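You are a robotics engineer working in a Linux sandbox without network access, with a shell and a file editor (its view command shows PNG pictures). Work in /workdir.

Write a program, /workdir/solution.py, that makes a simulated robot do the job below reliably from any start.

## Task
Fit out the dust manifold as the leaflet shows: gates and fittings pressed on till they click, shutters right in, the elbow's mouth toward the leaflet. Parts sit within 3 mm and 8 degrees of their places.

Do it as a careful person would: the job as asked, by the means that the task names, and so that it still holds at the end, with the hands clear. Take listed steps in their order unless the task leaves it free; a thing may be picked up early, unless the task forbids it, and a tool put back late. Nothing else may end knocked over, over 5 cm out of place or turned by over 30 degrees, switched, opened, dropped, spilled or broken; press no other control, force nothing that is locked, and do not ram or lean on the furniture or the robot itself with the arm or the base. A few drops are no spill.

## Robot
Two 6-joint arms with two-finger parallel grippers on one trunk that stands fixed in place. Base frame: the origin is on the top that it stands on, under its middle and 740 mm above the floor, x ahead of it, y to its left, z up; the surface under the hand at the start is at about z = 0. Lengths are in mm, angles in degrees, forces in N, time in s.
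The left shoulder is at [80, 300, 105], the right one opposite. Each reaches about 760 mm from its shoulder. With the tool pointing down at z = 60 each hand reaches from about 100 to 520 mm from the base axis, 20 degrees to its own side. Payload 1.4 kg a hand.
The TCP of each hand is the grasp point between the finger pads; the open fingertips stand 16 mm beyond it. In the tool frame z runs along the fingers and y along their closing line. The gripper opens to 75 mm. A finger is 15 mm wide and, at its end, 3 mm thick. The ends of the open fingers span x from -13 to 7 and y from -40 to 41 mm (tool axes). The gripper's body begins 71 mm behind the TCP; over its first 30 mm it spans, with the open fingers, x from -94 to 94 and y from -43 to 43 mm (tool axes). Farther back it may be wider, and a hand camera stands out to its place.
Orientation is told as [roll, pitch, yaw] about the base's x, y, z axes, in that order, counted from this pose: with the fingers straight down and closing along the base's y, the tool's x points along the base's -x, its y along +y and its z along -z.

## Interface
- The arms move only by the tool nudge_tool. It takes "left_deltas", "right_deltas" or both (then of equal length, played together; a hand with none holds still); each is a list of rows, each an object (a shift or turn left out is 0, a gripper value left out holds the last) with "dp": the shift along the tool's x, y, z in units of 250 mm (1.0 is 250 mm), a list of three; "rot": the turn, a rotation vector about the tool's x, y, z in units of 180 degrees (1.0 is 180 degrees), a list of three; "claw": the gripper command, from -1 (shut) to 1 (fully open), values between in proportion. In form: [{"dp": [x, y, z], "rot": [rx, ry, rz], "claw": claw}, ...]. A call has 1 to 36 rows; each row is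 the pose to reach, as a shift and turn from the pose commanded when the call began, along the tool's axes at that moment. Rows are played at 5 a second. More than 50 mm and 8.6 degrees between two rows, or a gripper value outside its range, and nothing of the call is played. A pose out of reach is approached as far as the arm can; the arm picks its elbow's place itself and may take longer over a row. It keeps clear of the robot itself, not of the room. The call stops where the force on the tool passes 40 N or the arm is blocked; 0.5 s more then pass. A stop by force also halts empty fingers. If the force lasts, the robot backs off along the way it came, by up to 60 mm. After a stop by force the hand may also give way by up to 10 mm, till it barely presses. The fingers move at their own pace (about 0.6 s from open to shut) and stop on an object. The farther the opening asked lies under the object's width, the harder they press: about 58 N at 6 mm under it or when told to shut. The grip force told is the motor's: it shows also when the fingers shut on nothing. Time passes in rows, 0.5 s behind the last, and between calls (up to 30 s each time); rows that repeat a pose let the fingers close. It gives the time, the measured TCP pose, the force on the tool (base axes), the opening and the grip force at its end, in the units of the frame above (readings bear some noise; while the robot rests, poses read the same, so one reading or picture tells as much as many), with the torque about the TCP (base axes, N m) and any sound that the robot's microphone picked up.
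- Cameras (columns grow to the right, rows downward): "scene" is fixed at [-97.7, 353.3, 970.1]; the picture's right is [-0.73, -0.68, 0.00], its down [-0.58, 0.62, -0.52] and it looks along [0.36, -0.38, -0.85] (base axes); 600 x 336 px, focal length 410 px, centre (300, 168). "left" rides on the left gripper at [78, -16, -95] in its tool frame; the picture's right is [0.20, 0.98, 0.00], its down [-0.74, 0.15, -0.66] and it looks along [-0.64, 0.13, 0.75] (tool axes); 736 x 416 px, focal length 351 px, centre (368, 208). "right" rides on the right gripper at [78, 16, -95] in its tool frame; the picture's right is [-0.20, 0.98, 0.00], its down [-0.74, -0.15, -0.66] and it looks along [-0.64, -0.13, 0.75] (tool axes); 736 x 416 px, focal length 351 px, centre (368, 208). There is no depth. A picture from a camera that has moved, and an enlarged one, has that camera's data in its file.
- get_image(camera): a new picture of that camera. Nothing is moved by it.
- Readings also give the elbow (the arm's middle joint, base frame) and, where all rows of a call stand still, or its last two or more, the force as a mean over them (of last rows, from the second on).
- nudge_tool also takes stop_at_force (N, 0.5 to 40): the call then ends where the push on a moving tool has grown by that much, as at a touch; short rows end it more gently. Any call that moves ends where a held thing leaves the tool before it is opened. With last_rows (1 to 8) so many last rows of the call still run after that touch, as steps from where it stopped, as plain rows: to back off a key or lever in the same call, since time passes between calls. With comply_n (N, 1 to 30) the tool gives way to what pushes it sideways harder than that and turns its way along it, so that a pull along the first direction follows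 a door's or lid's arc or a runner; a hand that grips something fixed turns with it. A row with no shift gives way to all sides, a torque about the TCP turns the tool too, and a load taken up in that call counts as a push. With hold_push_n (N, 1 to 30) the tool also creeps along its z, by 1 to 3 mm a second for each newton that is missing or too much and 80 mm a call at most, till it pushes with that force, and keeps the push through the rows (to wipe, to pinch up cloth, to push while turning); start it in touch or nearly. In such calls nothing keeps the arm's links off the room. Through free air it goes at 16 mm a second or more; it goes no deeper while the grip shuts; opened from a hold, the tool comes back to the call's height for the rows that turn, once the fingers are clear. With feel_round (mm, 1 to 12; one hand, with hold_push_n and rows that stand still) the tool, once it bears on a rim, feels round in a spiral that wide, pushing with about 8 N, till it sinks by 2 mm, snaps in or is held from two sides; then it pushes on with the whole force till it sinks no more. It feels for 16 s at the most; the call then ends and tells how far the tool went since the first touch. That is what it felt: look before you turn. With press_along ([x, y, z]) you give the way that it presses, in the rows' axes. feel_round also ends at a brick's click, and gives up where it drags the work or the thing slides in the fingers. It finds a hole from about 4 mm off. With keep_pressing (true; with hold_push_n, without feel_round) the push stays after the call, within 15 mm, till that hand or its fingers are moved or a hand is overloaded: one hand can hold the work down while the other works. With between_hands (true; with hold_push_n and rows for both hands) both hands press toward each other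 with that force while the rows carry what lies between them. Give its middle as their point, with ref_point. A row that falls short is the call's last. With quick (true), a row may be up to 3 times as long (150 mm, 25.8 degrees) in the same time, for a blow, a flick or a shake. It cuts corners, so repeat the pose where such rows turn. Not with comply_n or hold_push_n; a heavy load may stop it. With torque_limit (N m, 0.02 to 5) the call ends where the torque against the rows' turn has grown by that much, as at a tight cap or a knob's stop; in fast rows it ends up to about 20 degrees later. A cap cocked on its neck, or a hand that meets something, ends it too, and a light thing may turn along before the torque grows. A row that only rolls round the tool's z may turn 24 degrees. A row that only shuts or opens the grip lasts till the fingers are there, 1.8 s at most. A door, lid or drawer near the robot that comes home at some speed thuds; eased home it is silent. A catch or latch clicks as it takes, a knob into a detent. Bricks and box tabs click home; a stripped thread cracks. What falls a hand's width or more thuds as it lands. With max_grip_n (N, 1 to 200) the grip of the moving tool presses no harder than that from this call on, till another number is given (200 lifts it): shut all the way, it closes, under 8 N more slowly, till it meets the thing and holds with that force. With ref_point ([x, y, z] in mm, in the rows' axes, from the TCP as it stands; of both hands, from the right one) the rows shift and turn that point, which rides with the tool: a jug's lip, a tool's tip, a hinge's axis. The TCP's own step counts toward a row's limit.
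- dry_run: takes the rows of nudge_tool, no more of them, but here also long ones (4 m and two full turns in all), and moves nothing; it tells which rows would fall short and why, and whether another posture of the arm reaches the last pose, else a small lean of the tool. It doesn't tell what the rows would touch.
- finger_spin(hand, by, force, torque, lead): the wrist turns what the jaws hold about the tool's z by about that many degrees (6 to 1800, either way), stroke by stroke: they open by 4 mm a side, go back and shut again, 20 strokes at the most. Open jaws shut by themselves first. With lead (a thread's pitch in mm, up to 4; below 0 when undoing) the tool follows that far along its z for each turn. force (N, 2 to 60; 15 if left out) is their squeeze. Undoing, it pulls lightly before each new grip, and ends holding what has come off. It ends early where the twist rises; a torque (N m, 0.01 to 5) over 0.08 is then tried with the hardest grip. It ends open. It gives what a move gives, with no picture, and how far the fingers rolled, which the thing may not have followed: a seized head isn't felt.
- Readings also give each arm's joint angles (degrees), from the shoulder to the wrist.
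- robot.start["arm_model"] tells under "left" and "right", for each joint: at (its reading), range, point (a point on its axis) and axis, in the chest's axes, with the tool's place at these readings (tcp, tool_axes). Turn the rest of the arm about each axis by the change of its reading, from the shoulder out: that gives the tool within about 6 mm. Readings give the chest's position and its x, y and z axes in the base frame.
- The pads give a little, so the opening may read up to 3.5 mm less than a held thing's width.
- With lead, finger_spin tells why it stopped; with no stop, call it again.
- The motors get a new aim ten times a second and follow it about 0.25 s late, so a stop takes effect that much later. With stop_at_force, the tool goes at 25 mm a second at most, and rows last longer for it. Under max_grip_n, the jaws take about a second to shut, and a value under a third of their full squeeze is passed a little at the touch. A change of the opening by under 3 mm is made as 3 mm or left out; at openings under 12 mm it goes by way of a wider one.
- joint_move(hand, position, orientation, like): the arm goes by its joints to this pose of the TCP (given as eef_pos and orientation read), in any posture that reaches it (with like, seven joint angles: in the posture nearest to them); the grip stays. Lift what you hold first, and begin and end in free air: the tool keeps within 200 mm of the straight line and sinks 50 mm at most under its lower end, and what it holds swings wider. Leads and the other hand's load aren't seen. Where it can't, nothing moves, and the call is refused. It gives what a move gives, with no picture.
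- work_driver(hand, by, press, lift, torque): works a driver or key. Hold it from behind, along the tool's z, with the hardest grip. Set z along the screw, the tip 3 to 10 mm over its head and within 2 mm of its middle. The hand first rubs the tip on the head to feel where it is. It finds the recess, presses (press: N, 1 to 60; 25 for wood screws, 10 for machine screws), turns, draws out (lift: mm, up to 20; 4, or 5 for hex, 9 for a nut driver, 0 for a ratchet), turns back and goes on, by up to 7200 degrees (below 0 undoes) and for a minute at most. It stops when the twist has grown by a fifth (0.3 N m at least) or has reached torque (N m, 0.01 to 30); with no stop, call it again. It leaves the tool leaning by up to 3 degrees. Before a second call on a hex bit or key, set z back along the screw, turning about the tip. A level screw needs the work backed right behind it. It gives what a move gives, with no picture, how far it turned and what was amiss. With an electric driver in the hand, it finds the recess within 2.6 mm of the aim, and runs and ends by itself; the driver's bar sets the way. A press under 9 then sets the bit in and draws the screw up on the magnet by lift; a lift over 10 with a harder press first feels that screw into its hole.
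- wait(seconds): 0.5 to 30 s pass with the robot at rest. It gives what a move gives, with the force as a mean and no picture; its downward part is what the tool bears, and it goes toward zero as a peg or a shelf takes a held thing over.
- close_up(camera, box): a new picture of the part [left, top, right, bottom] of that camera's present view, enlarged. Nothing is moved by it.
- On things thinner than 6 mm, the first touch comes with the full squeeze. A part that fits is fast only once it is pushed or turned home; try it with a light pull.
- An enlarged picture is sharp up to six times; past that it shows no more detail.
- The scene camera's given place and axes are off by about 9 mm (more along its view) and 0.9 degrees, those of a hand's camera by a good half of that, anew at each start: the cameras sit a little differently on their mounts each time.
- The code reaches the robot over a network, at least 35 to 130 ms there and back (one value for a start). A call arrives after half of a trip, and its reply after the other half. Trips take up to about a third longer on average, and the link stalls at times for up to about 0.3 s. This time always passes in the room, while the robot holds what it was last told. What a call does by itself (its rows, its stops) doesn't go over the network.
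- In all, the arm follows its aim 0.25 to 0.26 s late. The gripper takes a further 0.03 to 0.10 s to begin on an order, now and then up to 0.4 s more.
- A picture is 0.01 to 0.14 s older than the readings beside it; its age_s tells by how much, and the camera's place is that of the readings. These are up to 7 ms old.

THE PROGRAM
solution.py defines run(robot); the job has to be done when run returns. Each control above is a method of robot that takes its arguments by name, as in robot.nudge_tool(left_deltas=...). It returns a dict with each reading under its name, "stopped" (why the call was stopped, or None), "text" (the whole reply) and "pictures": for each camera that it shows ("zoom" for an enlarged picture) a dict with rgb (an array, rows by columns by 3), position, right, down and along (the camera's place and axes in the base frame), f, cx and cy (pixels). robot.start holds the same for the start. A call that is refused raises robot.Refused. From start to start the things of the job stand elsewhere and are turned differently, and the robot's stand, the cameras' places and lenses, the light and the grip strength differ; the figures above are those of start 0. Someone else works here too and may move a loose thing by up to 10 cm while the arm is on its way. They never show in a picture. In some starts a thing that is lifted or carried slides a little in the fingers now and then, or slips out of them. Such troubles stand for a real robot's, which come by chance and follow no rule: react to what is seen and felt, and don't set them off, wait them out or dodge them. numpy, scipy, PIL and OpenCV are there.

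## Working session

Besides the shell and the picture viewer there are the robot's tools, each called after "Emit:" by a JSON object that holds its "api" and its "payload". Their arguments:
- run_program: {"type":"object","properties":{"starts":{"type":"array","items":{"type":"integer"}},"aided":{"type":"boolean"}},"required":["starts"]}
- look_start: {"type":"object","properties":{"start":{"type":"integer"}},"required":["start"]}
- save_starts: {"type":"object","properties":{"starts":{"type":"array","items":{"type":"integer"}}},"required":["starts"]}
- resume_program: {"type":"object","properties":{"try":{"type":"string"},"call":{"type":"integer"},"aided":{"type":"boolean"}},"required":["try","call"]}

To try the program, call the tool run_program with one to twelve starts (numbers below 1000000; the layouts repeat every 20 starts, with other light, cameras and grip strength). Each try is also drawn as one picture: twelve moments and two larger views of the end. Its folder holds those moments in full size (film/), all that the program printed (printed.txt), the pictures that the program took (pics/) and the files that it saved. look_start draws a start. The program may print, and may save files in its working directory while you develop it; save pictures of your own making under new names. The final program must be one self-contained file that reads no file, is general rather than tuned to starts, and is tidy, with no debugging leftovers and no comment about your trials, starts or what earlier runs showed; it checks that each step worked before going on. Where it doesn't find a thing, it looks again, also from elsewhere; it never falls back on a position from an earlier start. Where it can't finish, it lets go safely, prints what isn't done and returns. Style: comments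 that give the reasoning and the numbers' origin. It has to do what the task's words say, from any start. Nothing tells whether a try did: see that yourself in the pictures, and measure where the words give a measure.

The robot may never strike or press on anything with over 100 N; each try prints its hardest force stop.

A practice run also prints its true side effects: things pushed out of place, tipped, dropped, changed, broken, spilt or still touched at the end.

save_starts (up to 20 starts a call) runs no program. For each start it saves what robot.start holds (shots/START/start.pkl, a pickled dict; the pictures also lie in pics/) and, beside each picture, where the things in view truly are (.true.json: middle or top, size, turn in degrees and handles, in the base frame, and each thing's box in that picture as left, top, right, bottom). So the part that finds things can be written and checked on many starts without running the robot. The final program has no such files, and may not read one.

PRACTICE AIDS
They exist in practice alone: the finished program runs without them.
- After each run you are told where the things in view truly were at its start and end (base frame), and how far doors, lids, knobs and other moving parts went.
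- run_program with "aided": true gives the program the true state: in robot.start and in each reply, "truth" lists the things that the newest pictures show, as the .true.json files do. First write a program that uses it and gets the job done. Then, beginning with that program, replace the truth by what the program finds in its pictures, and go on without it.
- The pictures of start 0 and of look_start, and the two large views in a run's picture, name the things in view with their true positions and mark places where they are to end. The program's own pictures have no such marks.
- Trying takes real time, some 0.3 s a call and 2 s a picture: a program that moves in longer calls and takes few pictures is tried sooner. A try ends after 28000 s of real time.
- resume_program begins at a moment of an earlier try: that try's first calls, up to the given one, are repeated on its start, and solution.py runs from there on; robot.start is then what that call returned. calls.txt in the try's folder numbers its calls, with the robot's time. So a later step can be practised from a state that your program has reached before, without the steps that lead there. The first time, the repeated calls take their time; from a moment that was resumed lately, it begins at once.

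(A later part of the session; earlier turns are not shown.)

```bash
cd /workdir && cat s/35_things.py s/50_arm.py
```

```text
# ---------------------------------------------------------------------------------------------
# The things of the job. Their sizes were measured in close-up pictures. Each part's frame has z
# up and x toward the leaflet when the part is fitted, and its origin at the part's foot.

PORTS = ('red', 'yellow', 'green', 'blue')      # from the robot's left to its right
PITCH, DECK, RING = 90.0, 56.5, 15.8            # between ports; the manifold's top; a port's collar
GATE_BODY, GATE_TOP, SLOT = (15.1, 31.9), 49.25, 23.3
CHAMFER = 1.2


def rim(inner, outer, z):
    return [(outer, z - CHAMFER), (outer - CHAMFER, z), (inner + CHAMFER, z), (inner, z - CHAMFER)]


def socket(depth):
    """The profile of a fitting's foot, from its inner roof round to its outer wall."""
    return [(0, depth), (20.4, depth), (20.4, CHAMFER), (20.4 + CHAMFER, 0), (24.5 - CHAMFER, 0), (24.5, CHAMFER)]


def port(colour):
    return shift(0, (1.5 - PORTS.index(colour)) * PITCH, DECK)


def collar_skin():
    return lathe([(24.7, 0)] + rim(19.7, 24.7, RING) + [(19.7, 1.8)])


def manifold_mesh():
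    mesh = Mesh(block(-42, 42, -185, 185, 10, DECK), block(-58.4, 58.4, -185, 185, 2, 10),
                *[moved(port(colour), collar_skin()) for colour in PORTS])
    mesh.middle = np.array([0, 0, DECK])
    return mesh


def gate_mesh():
    def ring(x, half_width, z0, z1):
        return [(x, -half_width, z0), (x, half_width, z0), (x, half_width, z1), (x, -half_width, z1)]
    throat = (23.4, SLOT - 2.4, SLOT + 2.4)
    body = loft([ring(-18, *throat), ring(-28.6, *throat), ring(-30, 24.6, SLOT - 3.75, SLOT + 3.75),
                 ring(-30, 28, *GATE_BODY), ring(30, 28, *GATE_BODY)], caps=True)
    upper = [(20.05, GATE_BODY[1])] + rim(16, 20.05, GATE_TOP) + [(16, GATE_BODY[1])]
    lower = [(16, GATE_BODY[0])] + [(r, -z) for r, z in rim(16, 20.05, 0)[::-1]] + [(20.05, GATE_BODY[0])]
    return Mesh(body, lathe(upper), lathe(lower))


ELBOW_BEND, ELBOW_AXIS, ELBOW_MOUTH = 30.6, 52.0, 44.1


def elbow_bend(degrees):
    return shift(ELBOW_BEND, 0, ELBOW_AXIS - ELBOW_BEND) @ ry(degrees) @ shift(-ELBOW_BEND, 0, 0)


def elbow_mesh():
    mouth = shift(ELBOW_MOUTH, 0, ELBOW_AXIS) @ ry(90)
    rings = [circle(22.5, 20, 32)] + [apply(elbow_bend(a), circle(22.5, 0, 32)) for a in np.linspace(0, 90, 11)]
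    rings += [apply(mouth, circle(r, z, 32)) for r, z in ((22.5, -0.8), (21.7, 0), (18.8, 0), (18, -0.8), (18, -7.5), (0, -7.5))]
    return Mesh(lathe(socket(18) + [(24.5, 18.8), (23.3, 20), (22.5, 20)]), loft(rings))


def grips(width, centre, turns, leans, frame=np.eye(4), tips=None, past=8, fits=False):
    """Tool poses in a part's frame: (pose, width of what is gripped, lean, fit to put the part in by).

    The fingers close along y turned by each of turns, and lean from straight down toward x. Their
    tips reach so far past the centre, which is raised, if tips is given, till they end at that height.
    """
    found = []
    for lean in leans:
        s, c = np.sin(np.radians(lean)), np.cos(np.radians(lean))
        z = centre[2] if tips is None else tips + past * c + max(8 * s, -3 * s)
        found += [(frame @ shift(centre[0], centre[1], z) @ rz(a) @ ry(-lean) @ DOWN @ shift(1, 0, past - 16), width, lean, fits)
                  for a in turns]
    return found


class Kind:
    """One kind of part: how it looks, what room it takes, how it can lie, and how it can be gripped."""

    def __init__(self, name, mesh, solids, rests, holds, is_round=False, rock=0):
        self.name, self.mesh, self.solids, self.is_round = name, mesh, solids, is_round
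        # Each rest is a pose on the table, with the part's middle over the origin.
        self.rests = []
        for R in rests:
            x, y, _ = apply(R, mesh.middle)
            self.rests.append(shift(-x, -y, -apply(R, mesh.corners)[:, 2].min()) @ R)
        spaced = np.unique(np.floor(mesh.at / 9), axis=0, return_index=True)[1]
        self.balls = np.c_[mesh.at[spaced], np.zeros(len(spaced))]
        holds = [hold for hold in holds if self.can_reach(*hold[:2])]
        self.grip, self.width, self.lean, self.fits = (np.array(column) for column in zip(*holds))
        # A hand that has stood a part up would lie too flat to reach the table. So it lets go with the
        # part tipped on its rim by rock degrees, well short of its balance, and the part settles by itself.
        self.sideways = self.grip[:, 2, 2] > -0.68
        ways = unit(self.grip[:, :3, 2] * (1, 1, 0)) * self.sideways[:, None]
        self.tipped = np.array([twist(np.r_[0, 0, 0, -way[1], way[0], 0] * rock, 23.3 * way) for way in ways])
        hands = np.array([carried(grip, gripper_balls(1, opening_for(width))) for grip, width, _, _ in holds])
        self.over_table = []
        for i, rest in enumerate(self.rests):
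            heights = apply(rest if i else rest @ self.tipped, hands[..., :3])[..., 2] - hands[..., 3]
            level = np.abs(self.grip[:, :3, 1] @ rest[2, :3]) < 0.45
            self.over_table.append(level & ((heights - 8 * (hands[..., 3] > 0)).min(1) > 3))

    def rest_of(self, pose):
        return int(np.argmax([rest[2, :3] @ pose[2, :3] for rest in self.rests]))

    def can_reach(self, grip, width):
        """Whether the open fingers get to a grip, and can shut there, without meeting the part elsewhere."""
        way = grip @ shift(0, 0, -np.array([0, 10, 25, 45]))
        return (clearance(self.solids, carried(way, gripper_balls(1, opening_for(width)))).min() > 1
                and clearance(self.solids, carried(grip, gripper_balls(1, width))).min() > -1.5)


def opening_for(width):
    return min(75.0, width + 20)


ALL_ROUND, SQUARE = range(0, 360, 15), (0, 90, 180, 270)
UPRIGHT = np.eye(4)


def both_ways(*leans):
    return sorted({way * lean for lean in leans for way in (1, -1)})


def make_kinds():
    leans = (-25, -12, 0, 12, 22, 30, 37, 45)
    collar = grips(49, (0, 0, 0), ALL_ROUND, leans, tips=4.5, fits=True)
    gate = Kind('gate', gate_mesh(), [box(-30, 30, -28, 28, *GATE_BODY), drum(20, 0, GATE_TOP)], [UPRIGHT],
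                grips(56, (0, 0, 0), [0], leans, tips=12, fits=True)
                + grips(40, (0, 0, 0), ALL_ROUND, leans, tips=GATE_BODY[1] + 2.5))
    shutter = Kind('shutter', Mesh(block(0, 76, -23, 23, 0, 4), block(0, 12, -12.8, 12.8, 4, 20)),
                   [box(0, 76, -23, 23, 0, 4), box(0, 12, -12.8, 12.8, 4, 20)], [UPRIGHT],
                   grips(25.6, (6, 0, 0), [0], leans, tips=7, fits=True) + grips(25.6, (6, 0, 0), [180], leans, tips=6.5)
                   + grips(12, (6, 0, 0), (90, 270), leans, tips=6.5))
    cap = Kind('cap', Mesh(lathe(socket(18) + [(24.5, 22.8), (23.3, 24), (0, 24)])), [drum(24.5, 0, 24)],
               [UPRIGHT], collar, is_round=True)
    cuff_profile = [(18, 18)] + socket(18)[1:] + [(24.5, 18.8), (23.3, 20), (23.3, 51.5), (22, 53.8), (18, 53.8), (18, 18)]
    cuff = Kind('cuff', Mesh(lathe(cuff_profile)), [drum(24.5, 0, 20), drum(23.3, 0, 54)], [UPRIGHT],
                collar + grips(46.6, (0, 0, 42), range(0, 360, 30), leans), is_round=True)
    reducer_profile = socket(18) + [(24.5, 20), (14, 42.4), (14, 62), (11, 62), (11, 42), (0, 42)]
    reducer = Kind('reducer', Mesh(lathe(reducer_profile)), [drum(24.5, 0, 22), drum(22, 22, 29), drum(18.5, 29, 37), drum(14, 37, 62)],
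                   [UPRIGHT, ry(104)],
                   collar + grips(28, (0, 0, 53), (0, 180), both_ways(58, 66, 74, 82, 92, 104, 120, 135, 150), past=6)
                   + grips(49, (0, 0, 11), (-20, 0, 20, 160, 180, 200), both_ways(56, 65, 77, 90, 104, 120, 135, 150), past=6)
                   + grips(62, (0, 31, 0), (0, 180), both_ways(0, 15, 30, 42, 50), frame=rz(-90) @ rx(90), past=4),
                   is_round=True, rock=22)
    leg = shift(0, 0, ELBOW_AXIS) @ ry(90)
    elbow_solids = [drum(24.5, 0, 20)] + placed(leg, [drum(22.5, 28, ELBOW_MOUTH)])
    for a in range(9, 90, 18):
        elbow_solids += placed(elbow_bend(a), [drum(22.5, -7, 7)])
    sideways = both_ways(52, 56, 60, 64, 68, 76, 88, 99, 110, 122, 133, 143)
    elbow = Kind('elbow', elbow_mesh(), elbow_solids, [UPRIGHT, rx(-99) @ rz(-11), rx(99) @ rz(11)],
                 grips(49, (0, 0, 0), (-30, -15, 0, 15, 30, 180), leans, tips=4.5, fits=True)
                 + grips(66.2, (11, 0, 33), (90, 270), sideways) + grips(49, (0, 0, 9), (90, 270), sideways)
                 + grips(45, (0, 0, 36), (90, 270), sideways, frame=leg), rock=12)
    return {kind.name: kind for kind in (gate, shutter, cap, cuff, reducer, elbow)}


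# ---------------------------------------------------------------------------------------------
# Driving one arm. Its joints are soft and sticky, and its readings are off by some degrees.

class Setback(Exception):
    """A step didn't come off; the job is taken up again from what can be seen."""


class Hopeless(Exception):
    """The job cannot go on."""


STIFFNESS = np.radians([80, 80, 80, 10, 10, 10]) * 1000     # N mm per degree, from pressing on the table
GIVE = np.array([0.35, 0.06, 0.05, 0.07, 0.1, 0.1])         # how much of a joint's lag hides in its gears
LEAST_RUN = np.array([0.4, 0.7, 0.9, 0.9, 0.9, 0.9])        # degrees; about two jumps of a sticking joint
SHUT = 2.0                                                  # empty fingers hide least of the picture like this
LEVER = np.array([7.5, 7.5, 6.0, 4.2, 2.9, 1.0])            # mm at the fingertips per degree, roughly


class Arm:
    """Joint angles q are the true ones: the readings, corrected by the offsets that the cameras find."""

    def __init__(self, robot, name):
        self.robot, self.name, self.side = robot, name, 1 if name == 'left' else -1
        self.offset = np.zeros(6)
        self.friction = np.array([0.45, 1.45, 1.1, 0.9, 0.85, 0.8])     # degrees by which a moving joint lags
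        self.sag = np.array([0, -0.3, -0.1, 0, 0, 0])                   # and by which it hangs off its command
        self.aim = None                                                 # the commanded angles, if known
        self.part = self.grip = None                                    # what it holds, and its pose in the tool
        self.way_out = None                                             # a shift that frees it from a seat
        self.sounds = ''
        self.note(robot.start)
        picture = robot.start['pictures'][name]
        axes = np.c_[picture['right'], picture['down'], picture['along']]
        camera = shift(*picture['position']) @ twist(np.r_[0, 0, 0, rotvec(axes)], np.zeros(3))
        self.mount, self.lens = inv(self.tool) @ camera, View(picture, camera)

    def note(self, reply):
        # The joints are read to a tenth of a degree; the tool's pose is finer in place, and is blended in.
        a, side = reply[self.name + '_joint angles'], self.side
        read = np.array([-side * a[0], a[1], a[3], a[4], side * (a[5] - 90), side * a[6]])
        roll, pitch, yaw = reply[self.name + '_orientation']
        tool, noise = shift(*reply[self.name + '_eef_pos']) @ rz(yaw) @ ry(pitch) @ rx(roll) @ DOWN, np.repeat([3, 1.3], 3)
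        J = jacobian(side, read, tool[:3, 3]) / noise[:, None]
        read += np.linalg.solve(J.T @ J + np.eye(6), J.T @ (between(tool_pose(side, read), tool) / noise))
        self.lag = np.zeros(6) if self.aim is None else self.aim - read
        self.bare = read - GIVE * np.r_[np.clip(self.lag[0], -0.6, 0.6), self.lag[1:]]
        self.opening, self.force = reply[self.name + '_grip_width'], np.array(reply[self.name + '_wrist_force'])
        self.sounds += str(reply.get('heard', ''))

    @property
    def q(self):
        return self.bare + self.offset

    @property
    def tool(self):
        return tool_pose(self.side, self.q)

    def margin(self, q):
        """How many degrees the tightest joint has left; negative out of range or out of reach."""
        read = q - self.offset
        lift, bend, pitch = np.moveaxis(np.radians(np.cumsum(read[..., 1:4], axis=-1)), -1, 0)
        # The wrist has to stay ahead of the shoulder's upright axis; 8 mm count as a degree.
        ahead = (20 + 264 * np.sin(lift) + 245 * np.sin(bend) - 60 * np.cos(bend) + 74 * np.sin(pitch) - 70) / 8
        return np.nan_to_num(np.minimum(np.minimum(read - LOWEST, HIGHEST - read).min(-1), ahead), nan=-99)

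    def anchor(self, q):
        """Go by joint_move. Rows count from the commanded pose, and only this call makes that pose known."""
        aim = np.clip(q - self.offset, LOWEST + 1.5, HIGHEST - 1.5)
        T = tool_pose(self.side, aim)
        angles = Rotation.from_matrix((T @ DOWN)[:3, :3]).as_euler('xyz', degrees=True)
        reply = self.robot.joint_move(hand=self.name, position=T[:3, 3].tolist(), orientation=angles.tolist())
        self.aim = None if reply['stopped'] else aim
        self.note(reply)

    def regain(self, step):
        """With the commanded pose unknown, shift the hand by this vector into free air, and anchor it there."""
        count = int(norm(step) / 25) + 1
        rows = [{'dp': (step @ self.tool[:3, :3] / 250 * k / count).tolist()} for k in range(1, count + 1)]
        self.note(self.robot.nudge_tool(**{self.name + '_deltas': rows}))
        self.anchor(self.q)

    def wake(self, q):
        """Rise from the starting pose, go to q, and find the camera's mount against two backgrounds."""
        mounts = [self.find_mount()]
        self.robot.nudge_tool(**{self.name + '_deltas': [{'dp': [0, 0, -0.14]}] * 3})
        self.anchor(q)
        self.mount = max(mounts + [self.find_mount()], key=lambda found: found[1])[0]
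        self.set_opening(SHUT)

    def play(self, aims, opening=None, **options):
        """Send commanded joint angles as rows."""
        aims = np.clip(aims, LOWEST + 0.5, HIGHEST - 0.5)
        while len(aims):
            steps = inv(tool_pose(self.side, self.aim)) @ tool_pose(self.side, aims[:36])
            # Near half a turn a rotation vector flips over, so each call stays well short of that.
            count = max(1, np.argmax(np.r_[norm(rotvec(steps)), 999] > 120))
            rows = [{'dp': (T[:3, 3] / 250).tolist(), 'rot': (rotvec(T) / 180).tolist()} for T in steps[:count]]
            if opening is not None:
                rows = [dict(row, claw=float(np.clip(opening / 37.5 - 1, -1, 1))) for row in rows]
            reply = self.robot.nudge_tool(**{self.name + '_deltas': rows}, **options)
            trouble = reply['stopped'] or next((key for key in reply if 'out of reach' in key), None)
            self.aim, aims = None if trouble else aims[count - 1], aims[count:]
            self.note(reply)
            if trouble and 'now the measured one' in trouble:
                self.aim = self.bare
            if trouble and (self.aim is None or len(aims) or 'blocked' not in trouble):
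                raise Setback(f'the {self.name} arm was stopped: {trouble}')

    def set_opening(self, opening):
        self.play([self.aim] * 5, opening)

    def leads(self, path, pace):
        """Commands for going through these joint angles, each joint led by as much as friction holds it back."""
        aims, way = [], np.zeros(6)
        for start, end in zip([self.q] + list(path[:-1]), path):
            way = np.where(np.abs(end - start) * LEVER > 0.15, np.sign(end - start), way)
            # The shoulder's friction grows with its load, that is with the reach.
            reach = norm(links(self.side, end)[3][:2, 3] - (60, 300 * self.side))
            lead = self.sag + way * self.friction * (1, reach / 400, 1, 1, 1, 1) - self.offset
            aims += [np.where(way != 0, q + lead, self.aim) for q in spaced(self.side, start, end, pace, pace / 4.3)[1:]]
        return aims, way

    def sweep(self, aims, pace=48):
        """Send the commands in rows of at most pace mm, and let the arm come to rest."""
        rows = [row for start, end in zip([self.aim] + aims[:-1], aims) for row in spaced(self.side, start, end, pace, 8.4)[1:]]
        self.play(rows + rows[-1:] * 2)

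    def follow(self, path, pace=30, learn=True):
        before, (aims, way) = self.q, self.leads(path, pace)
        self.sweep(aims)
        if learn:
            # A joint that was sent a fair way shows by its miss how much lead it needs in this posture.
            miss = np.clip(path[-1] - self.q, -1, 1) * ((path[-1] - before) * way > 0.6 * LEAST_RUN)
            self.sag = np.clip(self.sag + 0.55 * miss, -1.5, 1.5)
            self.friction = np.clip(self.friction + 0.22 * miss * way, 0.2, 2.6)

    def press(self, T, force, pace=6):
        """Go to T and lead the command so far beyond it that the fingertips would push with this force there."""
        path = self.line(T, pace)
        aims = self.leads(path, pace + 3)[0]
        torque = np.degrees(jacobian(self.side, path[-1], apply(T, (0, 0, 8)))[:3].T @ force)
        self.sweep(aims + [aims[-1] + torque / STIFFNESS], pace=pace + 6)

    def relax(self):
        """Take the command back to where the arm is, so that it neither pushes nor jumps when the fingers open."""
        self.sweep([self.bare], pace=15)

    def line(self, T, step=12):
        """Joint angles along the straight way to the tool pose T."""
        start = self.tool
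        change = between(start, T)
        count = int(max(norm(change[:3]) / step, norm(change[3:]) / 4)) + 1
        path = joint_angles(self.side, np.array([twist(change * k / count, start[:3, 3]) @ start for k in range(1, count + 1)]))
        if self.margin(path).min() < -1:
            raise Setback(f'the {self.name} arm cannot reach along a straight line')
        return path

    def glide(self, T, pace=12, learn=True):
        self.follow(self.line(T, pace), pace + 5, learn)

    def run_up(self, T, back, beyond=0):
        """Come slowly at T from so far back (a vector), and go on by so many mm.

        A joint that only inches sticks and then jumps, but one that has had a run ends within a
        tenth of a degree or two. So each joint is given a run, though the way is then not quite straight.
        """
        onward = np.linspace(0, beyond, int(beyond / 2) + 1)
        start, *path = joint_angles(self.side, shift(*np.r_[[back], -np.outer(onward, unit(back))].T) @ T)
        if self.margin(np.array([start] + path)).min() < -1:
            raise Setback(f'the {self.name} arm cannot reach along a straight line')
        way = np.sign(path[0] - start + 0.2 * np.sign(self.lag))
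        start = path[0] - way * np.maximum(np.abs(path[0] - start), LEAST_RUN)
        self.follow([start], learn=False)
        self.follow(list(np.linspace(start, path[0], 8)[1:]) + path[1:], learn=not beyond)

    def settle(self, T, back, tolerance, point=(0, 0, 8), tries=4):
        """Run up to T till a point on the tool is within so many mm of its place, or twice that along the way."""
        for _ in range(tries):
            self.run_up(T, back)
            miss = between(self.tool, T, point)[:3]
            dbg('   run', between(self.tool, T, point), 'lag', self.lag)
            if norm(miss - 0.5 * (miss @ unit(back)) * unit(back)) < tolerance:
                break

    def look(self, at=None, reach=0):
        """A new picture; with a point and a reach (mm) round it, an enlarged one of that much."""
        camera = self.tool @ self.mount
        if at is None:
            picture = self.robot.get_image(camera=self.name)['pictures'][self.name]
        else:
            c = apply(inv(camera), at)
            half = np.minimum(self.lens.f * reach / max(c[2], 50) * np.array([1.5, 0.85]), self.lens.size / 2)
            centre = np.clip(self.lens.pixels(c), half, self.lens.size - half)
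            corners = np.round(np.r_[centre - half, centre + half]).astype(int).tolist()
            picture = self.robot.close_up(camera=self.name, box=corners)['pictures']['zoom']
        view = View(picture, camera)
        view.blank(gripper_skins(self.side, self.opening), self.tool)
        return view

    def lens_now(self):
        """A view without a new picture, to tell which pixels the gripper and its load leave free."""
        self.lens.pose, self.lens.blind[:] = self.mount, 0
        load = [] if self.part is None else [moved(self.grip, self.part.kind.mesh.skin)]
        self.lens.blank(gripper_skins(self.side, self.opening) + load, np.eye(4))
        return self.lens

    def find_mount(self):
        """The camera sits up to a centimetre off its given place; the open fingers show where it is."""
        view = View(self.robot.get_image(camera=self.name)['pictures'][self.name], self.mount)
        mesh, pose = Mesh(*finger_skins(self.side, self.opening), piece=1.6), np.eye(4)
        prior, eye = np.diag([8.0, 8, 8, 0.35, 0.35, 0.35]) ** 2, self.mount[:3, 3]
        for spread in (7, 6, 5, 4, 3, 3, 2, 2, 1.5, 1, 1, 0.7, 0.5, 0.4):
            edges = Edges(view, mesh, pose, most=900)
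            offset, weight, width = edges.match(pose, spread, darker=True)
            use = edges.outline & (edges.at[:, 2] > -55)
            J = edges.rates(pose, eye)
            weighted = J.T * (use * weight / width ** 2 / 3)
            pull = np.linalg.solve(prior, between(pose, np.eye(4), eye))
            pose = twist(np.linalg.solve(weighted @ J + np.linalg.inv(prior), weighted @ offset + pull), eye) @ pose
        return inv(pose) @ self.mount, weight[use].mean()


def spaced(side, start, end, mm, degrees=7.0):
    """Joint angles evenly from start to end, so close that the tool goes at most so far between two."""
    count = 1
    while True:
        path = np.linspace(start, end, count + 1)
        T = tool_pose(side, path)
        steps = inv(T[:-1]) @ T[1:]
        excess = max(norm(steps[:, :3, 3]).max() / mm, norm(rotvec(steps)).max() / degrees)
        if excess <= 1:
            return path
        count = max(count + 1, int(count * excess))


class Calibration:
    """Finds both arms' joint offsets and the manifold's place from all the pictures that showed it.

    The manifold is screwed to the level table, so each picture of it measures the camera's pose.
    """

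    def __init__(self, arms):
        self.arms, self.mounts, self.sightings = arms, [arm.mount for arm in arms], []
        self.values = np.zeros(21)          # each arm: six offsets and its camera's tilt; the manifold: x, y, yaw
        self.doubt = np.r_[[2.5, 2, 2, 3, 3, 3, 0.25, 0.25, 0.25] * 2, 1e4, 1e4, 1e3]

    @property
    def manifold(self):
        return shift(self.values[18], self.values[19], 0) @ rz(self.values[20])

    def count(self, arm):
        return sum(self.arms[s[0]] is arm for s in self.sightings)

    def add(self, arm, fit):
        if not self.sightings:
            self.values[18:] = fit.pose[0, 3], fit.pose[1, 3], heading(fit.pose[:3, 0])
        noise = 3 * np.linalg.inv(fit.firmness + 1e-3 * np.eye(6))
        self.sightings.append((self.arms.index(arm), arm.bare, inv(fit.view.pose) @ fit.pose, noise))
        for softness in (1e4, 200, 25, 25):
            self.improve(softness)
        for k, each in enumerate(self.arms):
            each.offset, each.mount = self.values[9 * k:9 * k + 6].copy(), self.mount(k)

    def mount(self, k):
        return twist(np.r_[0, 0, 0, self.values[9 * k + 6:9 * k + 9]], np.zeros(3)) @ self.mounts[k]

    def improve(self, softness):
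        A, b = np.diag(self.doubt ** -2), -self.values / self.doubt ** 2
        for k, bare, seen, noise in self.sightings:
            side, q = self.arms[k].side, bare + self.values[9 * k:9 * k + 6]
            tool = tool_pose(side, q)
            pose = tool @ self.mount(k) @ seen
            point, miss = apply(pose, (0, 0, DECK)), between(pose, self.manifold, (0, 0, DECK))
            J = np.zeros((6, 21))
            J[:, 9 * k:9 * k + 6] = by_joint = jacobian(side, q, point)
            J[:, 9 * k + 6:9 * k + 9] = np.r_[np.radians(np.cross(tool[:3, :3].T, point - tool[:3, 3])).T, tool[:3, :3]]
            J[[0, 1, 5], [18, 19, 20]] = -1
            # Play and flex leave about a tenth of a degree in each joint; sightings far off count for less.
            weight = np.linalg.inv(noise + 0.1 ** 2 * by_joint @ by_joint.T)
            weight /= 1 + miss @ weight @ miss / softness
            A, b = A + J.T @ weight @ J, b + J.T @ weight @ miss
        self.values += np.linalg.solve(A, b)
```

```bash
cd /workdir && cat s/40_vision.py s/45_manifold.py s/47_parts.py
```

```text
# ---------------------------------------------------------------------------------------------
# Fitting a mesh to the edges in a picture.

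class View:
    """A picture, with the pose of its camera. Blind are the pixels that the gripper covers."""

    def __init__(self, picture, pose):
        self.f, self.centre = picture['f'], np.array([picture['cx'], picture['cy']]) - 0.5
        self.pose = pose
        self.image = cv2.GaussianBlur(picture['rgb'].astype(np.float32), (0, 0), 0.8)
        self.size = np.array(self.image.shape[1::-1])
        self.blind = np.zeros(self.image.shape[:2], np.uint8)

    def pixels(self, c):
        return c[..., :2] / np.maximum(c[..., 2:], 1e-3) * self.f + self.centre

    def project(self, points):
        return self.pixels(apply(inv(self.pose), points))

    def lookup(self, layer, uv):
        i = np.clip(uv + 0.5, 0, self.size - 1).astype(int)
        return layer[i[..., 1], i[..., 0]]

    def shows(self, uv):
        return np.all((uv > 3) & (uv < self.size - 4), axis=-1) & (self.lookup(self.blind, uv) == 0)

    def on_level(self, uv, z):
        """Where the rays through these pixels meet the level plane at height z."""
        rays = np.c_[(uv - self.centre) / self.f, np.ones(len(uv))] @ self.pose[:3, :3].T
        return self.pose[:3, 3] + rays * ((z - self.pose[2, 3]) / np.minimum(rays[:, 2:], -1e-3))

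    def blank(self, skins, pose):
        for corners, faces in skins:
            for triangle in np.round(self.project(apply(pose, corners))).astype(np.int32)[faces]:
                cv2.fillConvexPoly(self.blind, triangle, 1)
        width = 2 * int(round(self.f / 130)) + 1         # about 1 mm at the fingertips
        self.blind = cv2.dilate(self.blind, cv2.getStructuringElement(cv2.MORPH_ELLIPSE, (width, width)))


class Edges:
    """The pieces of a mesh's edges that a view shows; others are (mesh, pose) that may hide them."""

    def __init__(self, view, mesh, pose, others=(), most=500):
        self.view = view
        M = inv(view.pose) @ pose
        sight = unit(inv(M)[:3, 3] - mesh.at)
        one, other = dot(sight, mesh.one_side), dot(sight, mesh.other_side)
        c = apply(M, mesh.at)
        wanted = ((one * other < 0) | (mesh.crease & (one > 0))) & (np.abs(dot(sight, mesh.along)) < 0.93)
        i = np.flatnonzero(wanted & (c[:, 2] > 20) & view.shows(view.pixels(c)))
        if len(i) > most:
            i = i[np.linspace(0, len(i) - 1, most).astype(int)]
        own = mesh.facing(M)
        hiding = np.concatenate([own] + [m.facing(inv(view.pose) @ P) for m, P in others])
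        i = i[~covered(c[i, :2] / c[i, 2:], c[i, 2] - 0.7, hiding)]
        self.at, self.along, c = mesh.at[i], mesh.along[i], c[i]
        # On the outline the thing lies on one side of the edge only; there the normal is made to point outward.
        normal = self.place(pose)[1]
        sides = [covered((c[:, :2] + s * normal) / c[:, 2:], np.full(len(i), 1e6), own) for s in (0.8, -0.8)]
        self.outline = sides[0] != sides[1]
        self.along[sides[0] & self.outline] *= -1

    def place(self, pose):
        """Each piece's pixel, its normal in the picture, and the pixels per mm there."""
        M = inv(self.view.pose) @ pose
        c = apply(M, self.at)
        uv = self.view.pixels(c)
        t = unit(self.view.pixels(c + 0.1 * self.along @ M[:3, :3].T) - uv)
        return uv, np.c_[t[:, 1], -t[:, 0]], self.view.f / c[:, 2]

    def match(self, pose, spread, darker=False):
        """For each piece the offset (pixels) and the weight (0 to 1) of the best edge within about spread mm."""
        uv, normal, scale = self.place(pose)
        spread = np.maximum(spread * scale, 0.5)
        steps = np.arange(-np.ceil(3 * spread.max()) - 2, np.ceil(3 * spread.max()) + 2.1)
        side = np.c_[-normal[:, 1], normal[:, 0]] * max(1.0, 0.6 * scale.mean())
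        profile = 0
        for s in (-1, 0, 1):
            p = ((uv + s * side)[:, None] + steps[:, None] * normal[:, None]).astype(np.float32)
            profile = profile + cv2.remap(self.view.image, p, None, cv2.INTER_LINEAR, borderMode=cv2.BORDER_REPLICATE) / 3
        slope = profile[:, 2:] - profile[:, :-2]
        steep = norm(slope)
        a, b, c = steep[:, :-2], steep[:, 1:-1], steep[:, 2:]
        peak = (b > a) & (b >= c) & ((slope[:, 1:-1].sum(2) > 0) | (not darker))
        where = steps[2:-2] + np.where(peak, 0.5 * (a - c) / np.minimum(a - 2 * b + c, -1e-6), 0)
        # Contrast is taken against the brightness, so that shade matters little; under 3 % it is grain.
        contrast = b / (profile[:, 2:-2].mean(2) + 40)
        weight = (peak & (contrast > 0.03)) * contrast / (contrast + 0.12) * np.exp(-0.5 * (where / spread[:, None]) ** 2)
        best = np.arange(len(uv)), weight.argmax(1)
        return where[best], weight[best], spread

    def rates(self, pose, pivot):
        """Pixels along each normal per mm of shift and per degree of turn about the pivot."""
        _, normal, scale = self.place(pose)
        points = apply(pose, self.at)
        c = apply(inv(self.view.pose), points)
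        g = (np.c_[normal, -dot(normal, c[:, :2]) / c[:, 2]] * scale[:, None]) @ self.view.pose[:3, :3].T
        return np.c_[g, np.radians(np.cross(points - pivot, g))]


class Fit:
    """A mesh's pose, drawn from a guess onto the picture's edges.

    doubt is how far the guess may be off along and about the base's axes. The edges are sought
    within each of the spreads in turn, from coarse to fine, at first mainly along the outline.
    """

    def __init__(self, view, mesh, guess, doubt, spreads, others=(), start=None, most=500):
        self.view, self.pose = view, guess if start is None else start
        self.score = self.outline = self.count = 0
        prior = np.diag(np.asarray(doubt, float) ** -2)
        for spread in spreads:
            self.edges = edges = Edges(view, mesh, self.pose, others, most)
            if len(edges.at) < 12:
                return
            for _ in range(3):
                offset, weight, width = edges.match(self.pose, spread)
                if spread > 0.9:
                    weight = weight * np.where(edges.outline, 1, 0.35)
                pivot = apply(self.pose, mesh.middle)
                J = edges.rates(self.pose, pivot)
                # Neighbouring pieces share their errors, so each counts as a third of a measurement.
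                weighted = J.T * (weight / width ** 2 / 3)
                self.firmness = weighted @ J
                step = np.linalg.solve(self.firmness + prior, weighted @ offset + prior @ between(self.pose, guess, mesh.middle))
                self.pose = twist(step, pivot) @ self.pose
        weight = edges.match(self.pose, 0.4)[1]
        self.count, self.score = len(weight), weight.mean()
        self.outline = weight[edges.outline].sum() / (edges.outline.sum() + 3)


def best_fit(view, mesh, guess, doubt, spreads, others=(), starts=(None,), hops=4):
    """The best of several fits. Rims and chamfers lie side by side, and a single fit may settle on the wrong one."""
    fit = max((Fit(view, mesh, guess, doubt, spreads, others, start) for start in starts), key=lambda f: f.score)
    random = np.random.default_rng(0)
    for _ in range(hops if fit.count else 0):
        # Each hop moves the edges by about 1.5 mm, most of all in ways that the picture leaves loose.
        pivot = apply(fit.pose, mesh.middle)
        J = fit.edges.rates(fit.pose, pivot) / fit.edges.place(fit.pose)[2][:, None]
        looseness = np.linalg.inv(J.T @ J / len(J) * 6 / 1.5 ** 2 + np.diag(np.asarray(doubt, float) ** -2))
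        start = twist(np.linalg.cholesky(looseness) @ random.normal(size=6), pivot) @ fit.pose
        fit = max(fit, Fit(view, mesh, guess, doubt, (1.1, 0.8, 0.55, 0.4), others, start), key=lambda f: f.score)
    return fit


# ---------------------------------------------------------------------------------------------
# Finding the manifold by its four coloured collars, and the leaflet behind it.

HUES = {'red': (0, 12, 0.45), 'yellow': (48, 9, 0.6), 'green': (130, 35, 0.35), 'blue': (218, 25, 0.4)}     # hue, +-, least saturation
COLLARS = np.array([apply(port(colour), (0, 0, 0.6 * RING)) for colour in PORTS])


def collar_blobs(view, colour):
    """The middles of the patches of this colour that are about as large as a collar would be."""
    hue, width, least = HUES[colour]
    h, s, v = cv2.split(cv2.cvtColor(view.image / 255, cv2.COLOR_RGB2HSV))
    mask = (np.abs(wrapped(h - hue)) < width) & (s > least) & (v > 0.08) & (view.blind == 0)
    found = []
    for outline in cv2.findContours(mask.astype(np.uint8), cv2.RETR_EXTERNAL, cv2.CHAIN_APPROX_NONE)[0]:
        middle, sides, _ = cv2.minAreaRect(outline)
        point = view.on_level(np.array([middle]), COLLARS[0, 2])[0]
        scale = apply(inv(view.pose), point)[2] / view.f
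        whole = view.shows(outline[:, 0] + 2 * unit(outline[:, 0] - middle)).mean() > 0.92
        if whole and 34 < max(sides) * scale < 75 and min(sides) * scale > 22:
            found.append((np.array(middle), point))
    return found


def find_manifold(view, mesh):
    """The manifold's fit in a view whose camera may be off by centimetres and degrees, or None."""
    blobs = [collar_blobs(view, colour) for colour in PORTS]
    best, row, guess = 2, None, None
    for i, j in ((0, 3), (0, 2), (1, 3)):
        for (_, a), (_, b) in itertools.product(blobs[i], blobs[j]):
            step = (b - a) / (j - i)
            if abs(norm(step) - PITCH) < 27 and abs(wrapped(heading(step) + 90)) < 30:
                misses = [min(((norm(point - a - (k - i) * step), k, uv) for uv, point in blobs[k]),
                              key=lambda m: m[0], default=(99, k, None)) for k in range(4)]
                merit = sum(1 - miss / 60 for miss, _, _ in misses if miss < 18)
                if merit > best:
                    best, row = merit, [(k, uv) for miss, k, uv in misses if miss < 18]
                    guess = shift(*(a + (1.5 - i) * step)[:2], 0) @ rz(heading(step) + 90)
    if row is None:
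        return None
    which, pixels = [k for k, _ in row], np.array([uv for _, uv in row])
    pivot = apply(guess, COLLARS.mean(0))

    def misfit(change):
        return np.r_[(view.project(apply(twist(change, pivot) @ guess, COLLARS[which])) - pixels).ravel() / 1.5,
                     change / (30, 30, 30, 4, 4, 4)]
    guess = twist(least_squares(misfit, np.zeros(6), loss='soft_l1').x, pivot) @ guess
    # Collars in a row don't tell the roll about that row, so several rolls are tried.
    starts = [guess @ twist(np.array([0, 0, 0, 0, roll, 0.0]), COLLARS.mean(0)) for roll in (0, -3.5, 3.5, -7, 7)]
    return best_fit(view, mesh, guess, (8, 8, 8, 6, 6, 4), (3, 2, 1.4, 1, 0.7, 0.5, 0.4), starts=starts, hops=12)


def find_leaflet(fits):
    """The leaflet's pose in the manifold's frame, from the manifold's fits. It is 420 x 306 mm and leans back."""
    spots = [(0, y, z, 0, np.sign(y), 0) for y in (-210, 210) for z in range(15, 300, 25)]
    spots = np.array(spots + [(0, y, z, 0, 0, np.sign(z - 1)) for z in (0, 306) for y in range(-190, 200, 38)], float)
    x, y, yaw = (a.ravel() for a in np.meshgrid(range(50, 115, 3), range(-90, 90, 3), range(-5, 6)))
    poses, total = shift(x, y, 0) @ rz(yaw) @ ry(30), 0
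    for fit in fits:
        # Paper is brighter than wood and wall, above all in blue.
        view, blue = fit.view, np.log(fit.view.image[..., 2] + 6)
        uv = [view.project(apply(fit.pose @ poses, spots[:, :3] + mm * spots[:, 3:])) for mm in (-3, 3, 7)]
        step = view.lookup(blue, uv[0]) - np.maximum(view.lookup(blue, uv[1]), view.lookup(blue, uv[2]))
        total = total + (np.clip(step, -0.15, 0.15) * view.shows(uv[1])).sum(1)
    return poses[np.argmax(total)]


# ---------------------------------------------------------------------------------------------
# Finding loose parts: first by colour and shape, then by their edges.

class Tints:
    """A view's colours as logarithms, counted from the table's; that cancels the light and the colour cast."""

    def __init__(self, view, table):
        r, g, b = cv2.split(np.log(view.image + 6))
        layers = np.dstack([(r + g + b) / 3, r - g, b - g])
        self.light, red, blue = cv2.split(layers - np.median(view.lookup(layers, table), axis=0))
        # The wood is yellowish, so all that is white, grey or black comes out about 0.2 bluer.
        plain = (np.abs(blue - red - 0.235) < 0.165) & (blue > -0.02)
        self.masks = {'red': (red > 0.35) & (blue > -0.25), 'orange': (red > 0.35) & (blue < -0.33),
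                      'yellow': (np.abs(red - 0.12) < 0.23) & (blue < -0.35), 'green': (red < -0.2) & (blue < -0.08),
                      'blue': (blue - red > 0.42) & (blue > 0.25), 'white': plain, 'steel': plain, 'grey': plain,
                      'black': (plain & (self.light < -0.3)) | ((np.hypot(red, blue) < 0.3) & (self.light < -0.8))}


LIGHTNESS = {'black': (-3, -0.5), 'grey': (-0.95, 0.15), 'white': (-0.3, 2), 'steel': (-0.7, 2)}     # against the table
CELL = 2.5                                      # mm; shapes are compared at this grain


def seeds(view, mask):
    """Pixels that lie deep inside patches of the mask, at least a part's width apart."""
    mask = cv2.morphologyEx(mask.astype(np.uint8), cv2.MORPH_CLOSE, np.ones((5, 5), np.uint8))
    depth, found = cv2.distanceTransform(mask, cv2.DIST_L2, 3), []
    for _ in range(16):
        _, deepest, _, uv = cv2.minMaxLoc(depth)
        if deepest < 5:
            break
        point = view.on_level(np.array([uv], float), 20)[0]
        scale = view.f / max(apply(inv(view.pose), point)[2], 60)
        cv2.circle(depth, uv, int(max(42 * scale, deepest)), 0, -1)
        if 8 < deepest / scale < 48:
            found.append(np.array(uv, float))
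    return found


def shape_matches(view, evidence, uv, kind):
    """(overlap, pose) for each way that the kind can lie near this pixel, the best first.

    evidence is 1 where the picture has the part's colour, -1 where it hasn't, and 0 where that is unknown.
    """
    step = CELL * view.f / apply(inv(view.pose), view.on_level(uv[None], 20)[0])[2]
    patch = cv2.warpAffine(cv2.GaussianBlur(evidence, (0, 0), step / 2.5), np.c_[np.eye(2) * step, uv - 44 * step], (89, 89),
                           flags=cv2.INTER_LINEAR | cv2.WARP_INVERSE_MAP)
    found = []
    for rest in kind.rests:
        height = apply(rest, kind.mesh.middle)[2]
        x, y, _ = view.on_level(uv[None], height)[0]
        for yaw in [0] if kind.is_round and abs(rest[2, 2]) > 0.99 else range(0, 360, 12):
            cells = np.round((view.project(apply(shift(x, y, 0) @ rz(yaw) @ rest, kind.mesh.at)) - uv) / step) + 31
            shape = np.zeros((63, 63), np.uint8)
            shape[tuple(np.clip(cells, 0, 62).astype(int).T[::-1])] = 1
            shape = cv2.morphologyEx(shape, cv2.MORPH_CLOSE, np.ones((3, 3), np.uint8))
            shape = cv2.dilate(shape, np.ones((3, 3), np.uint8))
            cv2.drawContours(shape, cv2.findContours(shape, cv2.RETR_EXTERNAL, cv2.CHAIN_APPROX_NONE)[0], -1, 1, -1)
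            inside, fringe = cv2.erode(shape, np.ones((5, 5), np.uint8)), cv2.dilate(shape, np.ones((3, 3), np.uint8)) - cv2.erode(shape, np.ones((3, 3), np.uint8))
            kernel = (inside / max(inside.sum(), 1) - fringe / fringe.sum()).astype(np.float32) / 2
            _, overlap, _, at = cv2.minMaxLoc(cv2.matchTemplate(patch, kernel, cv2.TM_CCORR))
            there = view.on_level((uv + (np.array(at) - 13) * step)[None], height)[0]
            found.append((overlap, shift(there[0], there[1], 0) @ rz(yaw) @ rest))
    return sorted(found, key=lambda match: -match[0])


def is_alike(kind, A, B, mm, degrees):
    """Whether two poses of a part are nearly the same; a round part may be turned about its axis."""
    change = between(A, B, kind.mesh.middle)
    angle = np.degrees(np.arccos(min(1, A[:3, 2] @ B[:3, 2]))) if kind.is_round else norm(change[3:])
    return norm(change[:3]) < mm and angle < degrees


def identify(view, tints, evidence, uv, kind, colour):
    """The best fit of this kind of part near the pixel, with its merit; None if nothing like it is there."""
    matches, guesses = shape_matches(view, evidence, uv, kind), []
    for overlap, pose in matches:
        if overlap > max(0.5, matches[0][0] - 0.15) and not any(is_alike(kind, pose, other, 99, 40) for _, other in guesses):
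            guesses.append((overlap, pose))
    best, (darkest, lightest) = None, LIGHTNESS.get(colour, (-9, 9))
    for overlap, pose in guesses[:5]:
        corners = view.project(apply(pose, kind.mesh.corners))
        spots = corners + np.linspace(0.3, 1, 8)[:, None, None] * (corners.mean(0) - corners)
        if darkest < np.percentile(view.lookup(tints.light, spots), 60) < lightest:
            fit = best_fit(view, kind.mesh, pose, (5, 5, 2.5, 1.2, 1.2, 10), (3, 2, 1.3, 0.9, 0.6, 0.45), hops=1)
            fit.merit = overlap * (fit.outline + fit.score)
            if fit.count and (best is None or fit.merit > best.merit):
                best = fit
    return best


def slot_lines(view, pose):
    """The contrast of level lines on a gate's side at -x, or None where the view doesn't show that side well."""
    z, y = np.meshgrid(np.arange(SLOT - 6, SLOT + 6, 0.25), np.arange(-20.0, 21))
    uv = view.project(apply(pose, np.c_[np.full(y.size, -30), y.ravel(), z.ravel()])).reshape(y.shape + (2,))
    shown = view.shows(uv).all(1)
    if shown.sum() < 15 or unit(apply(inv(pose), view.pose[:3, 3]) - (-30, 0, SLOT))[0] > -0.4:
        return None
    profile = np.log(cv2.remap(view.image, uv[shown].astype(np.float32), None, cv2.INTER_LINEAR).max(2).mean(0) + 6)
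    return np.ptp(profile - np.polyval(np.polyfit(z[0], profile, 1), z[0]))
```

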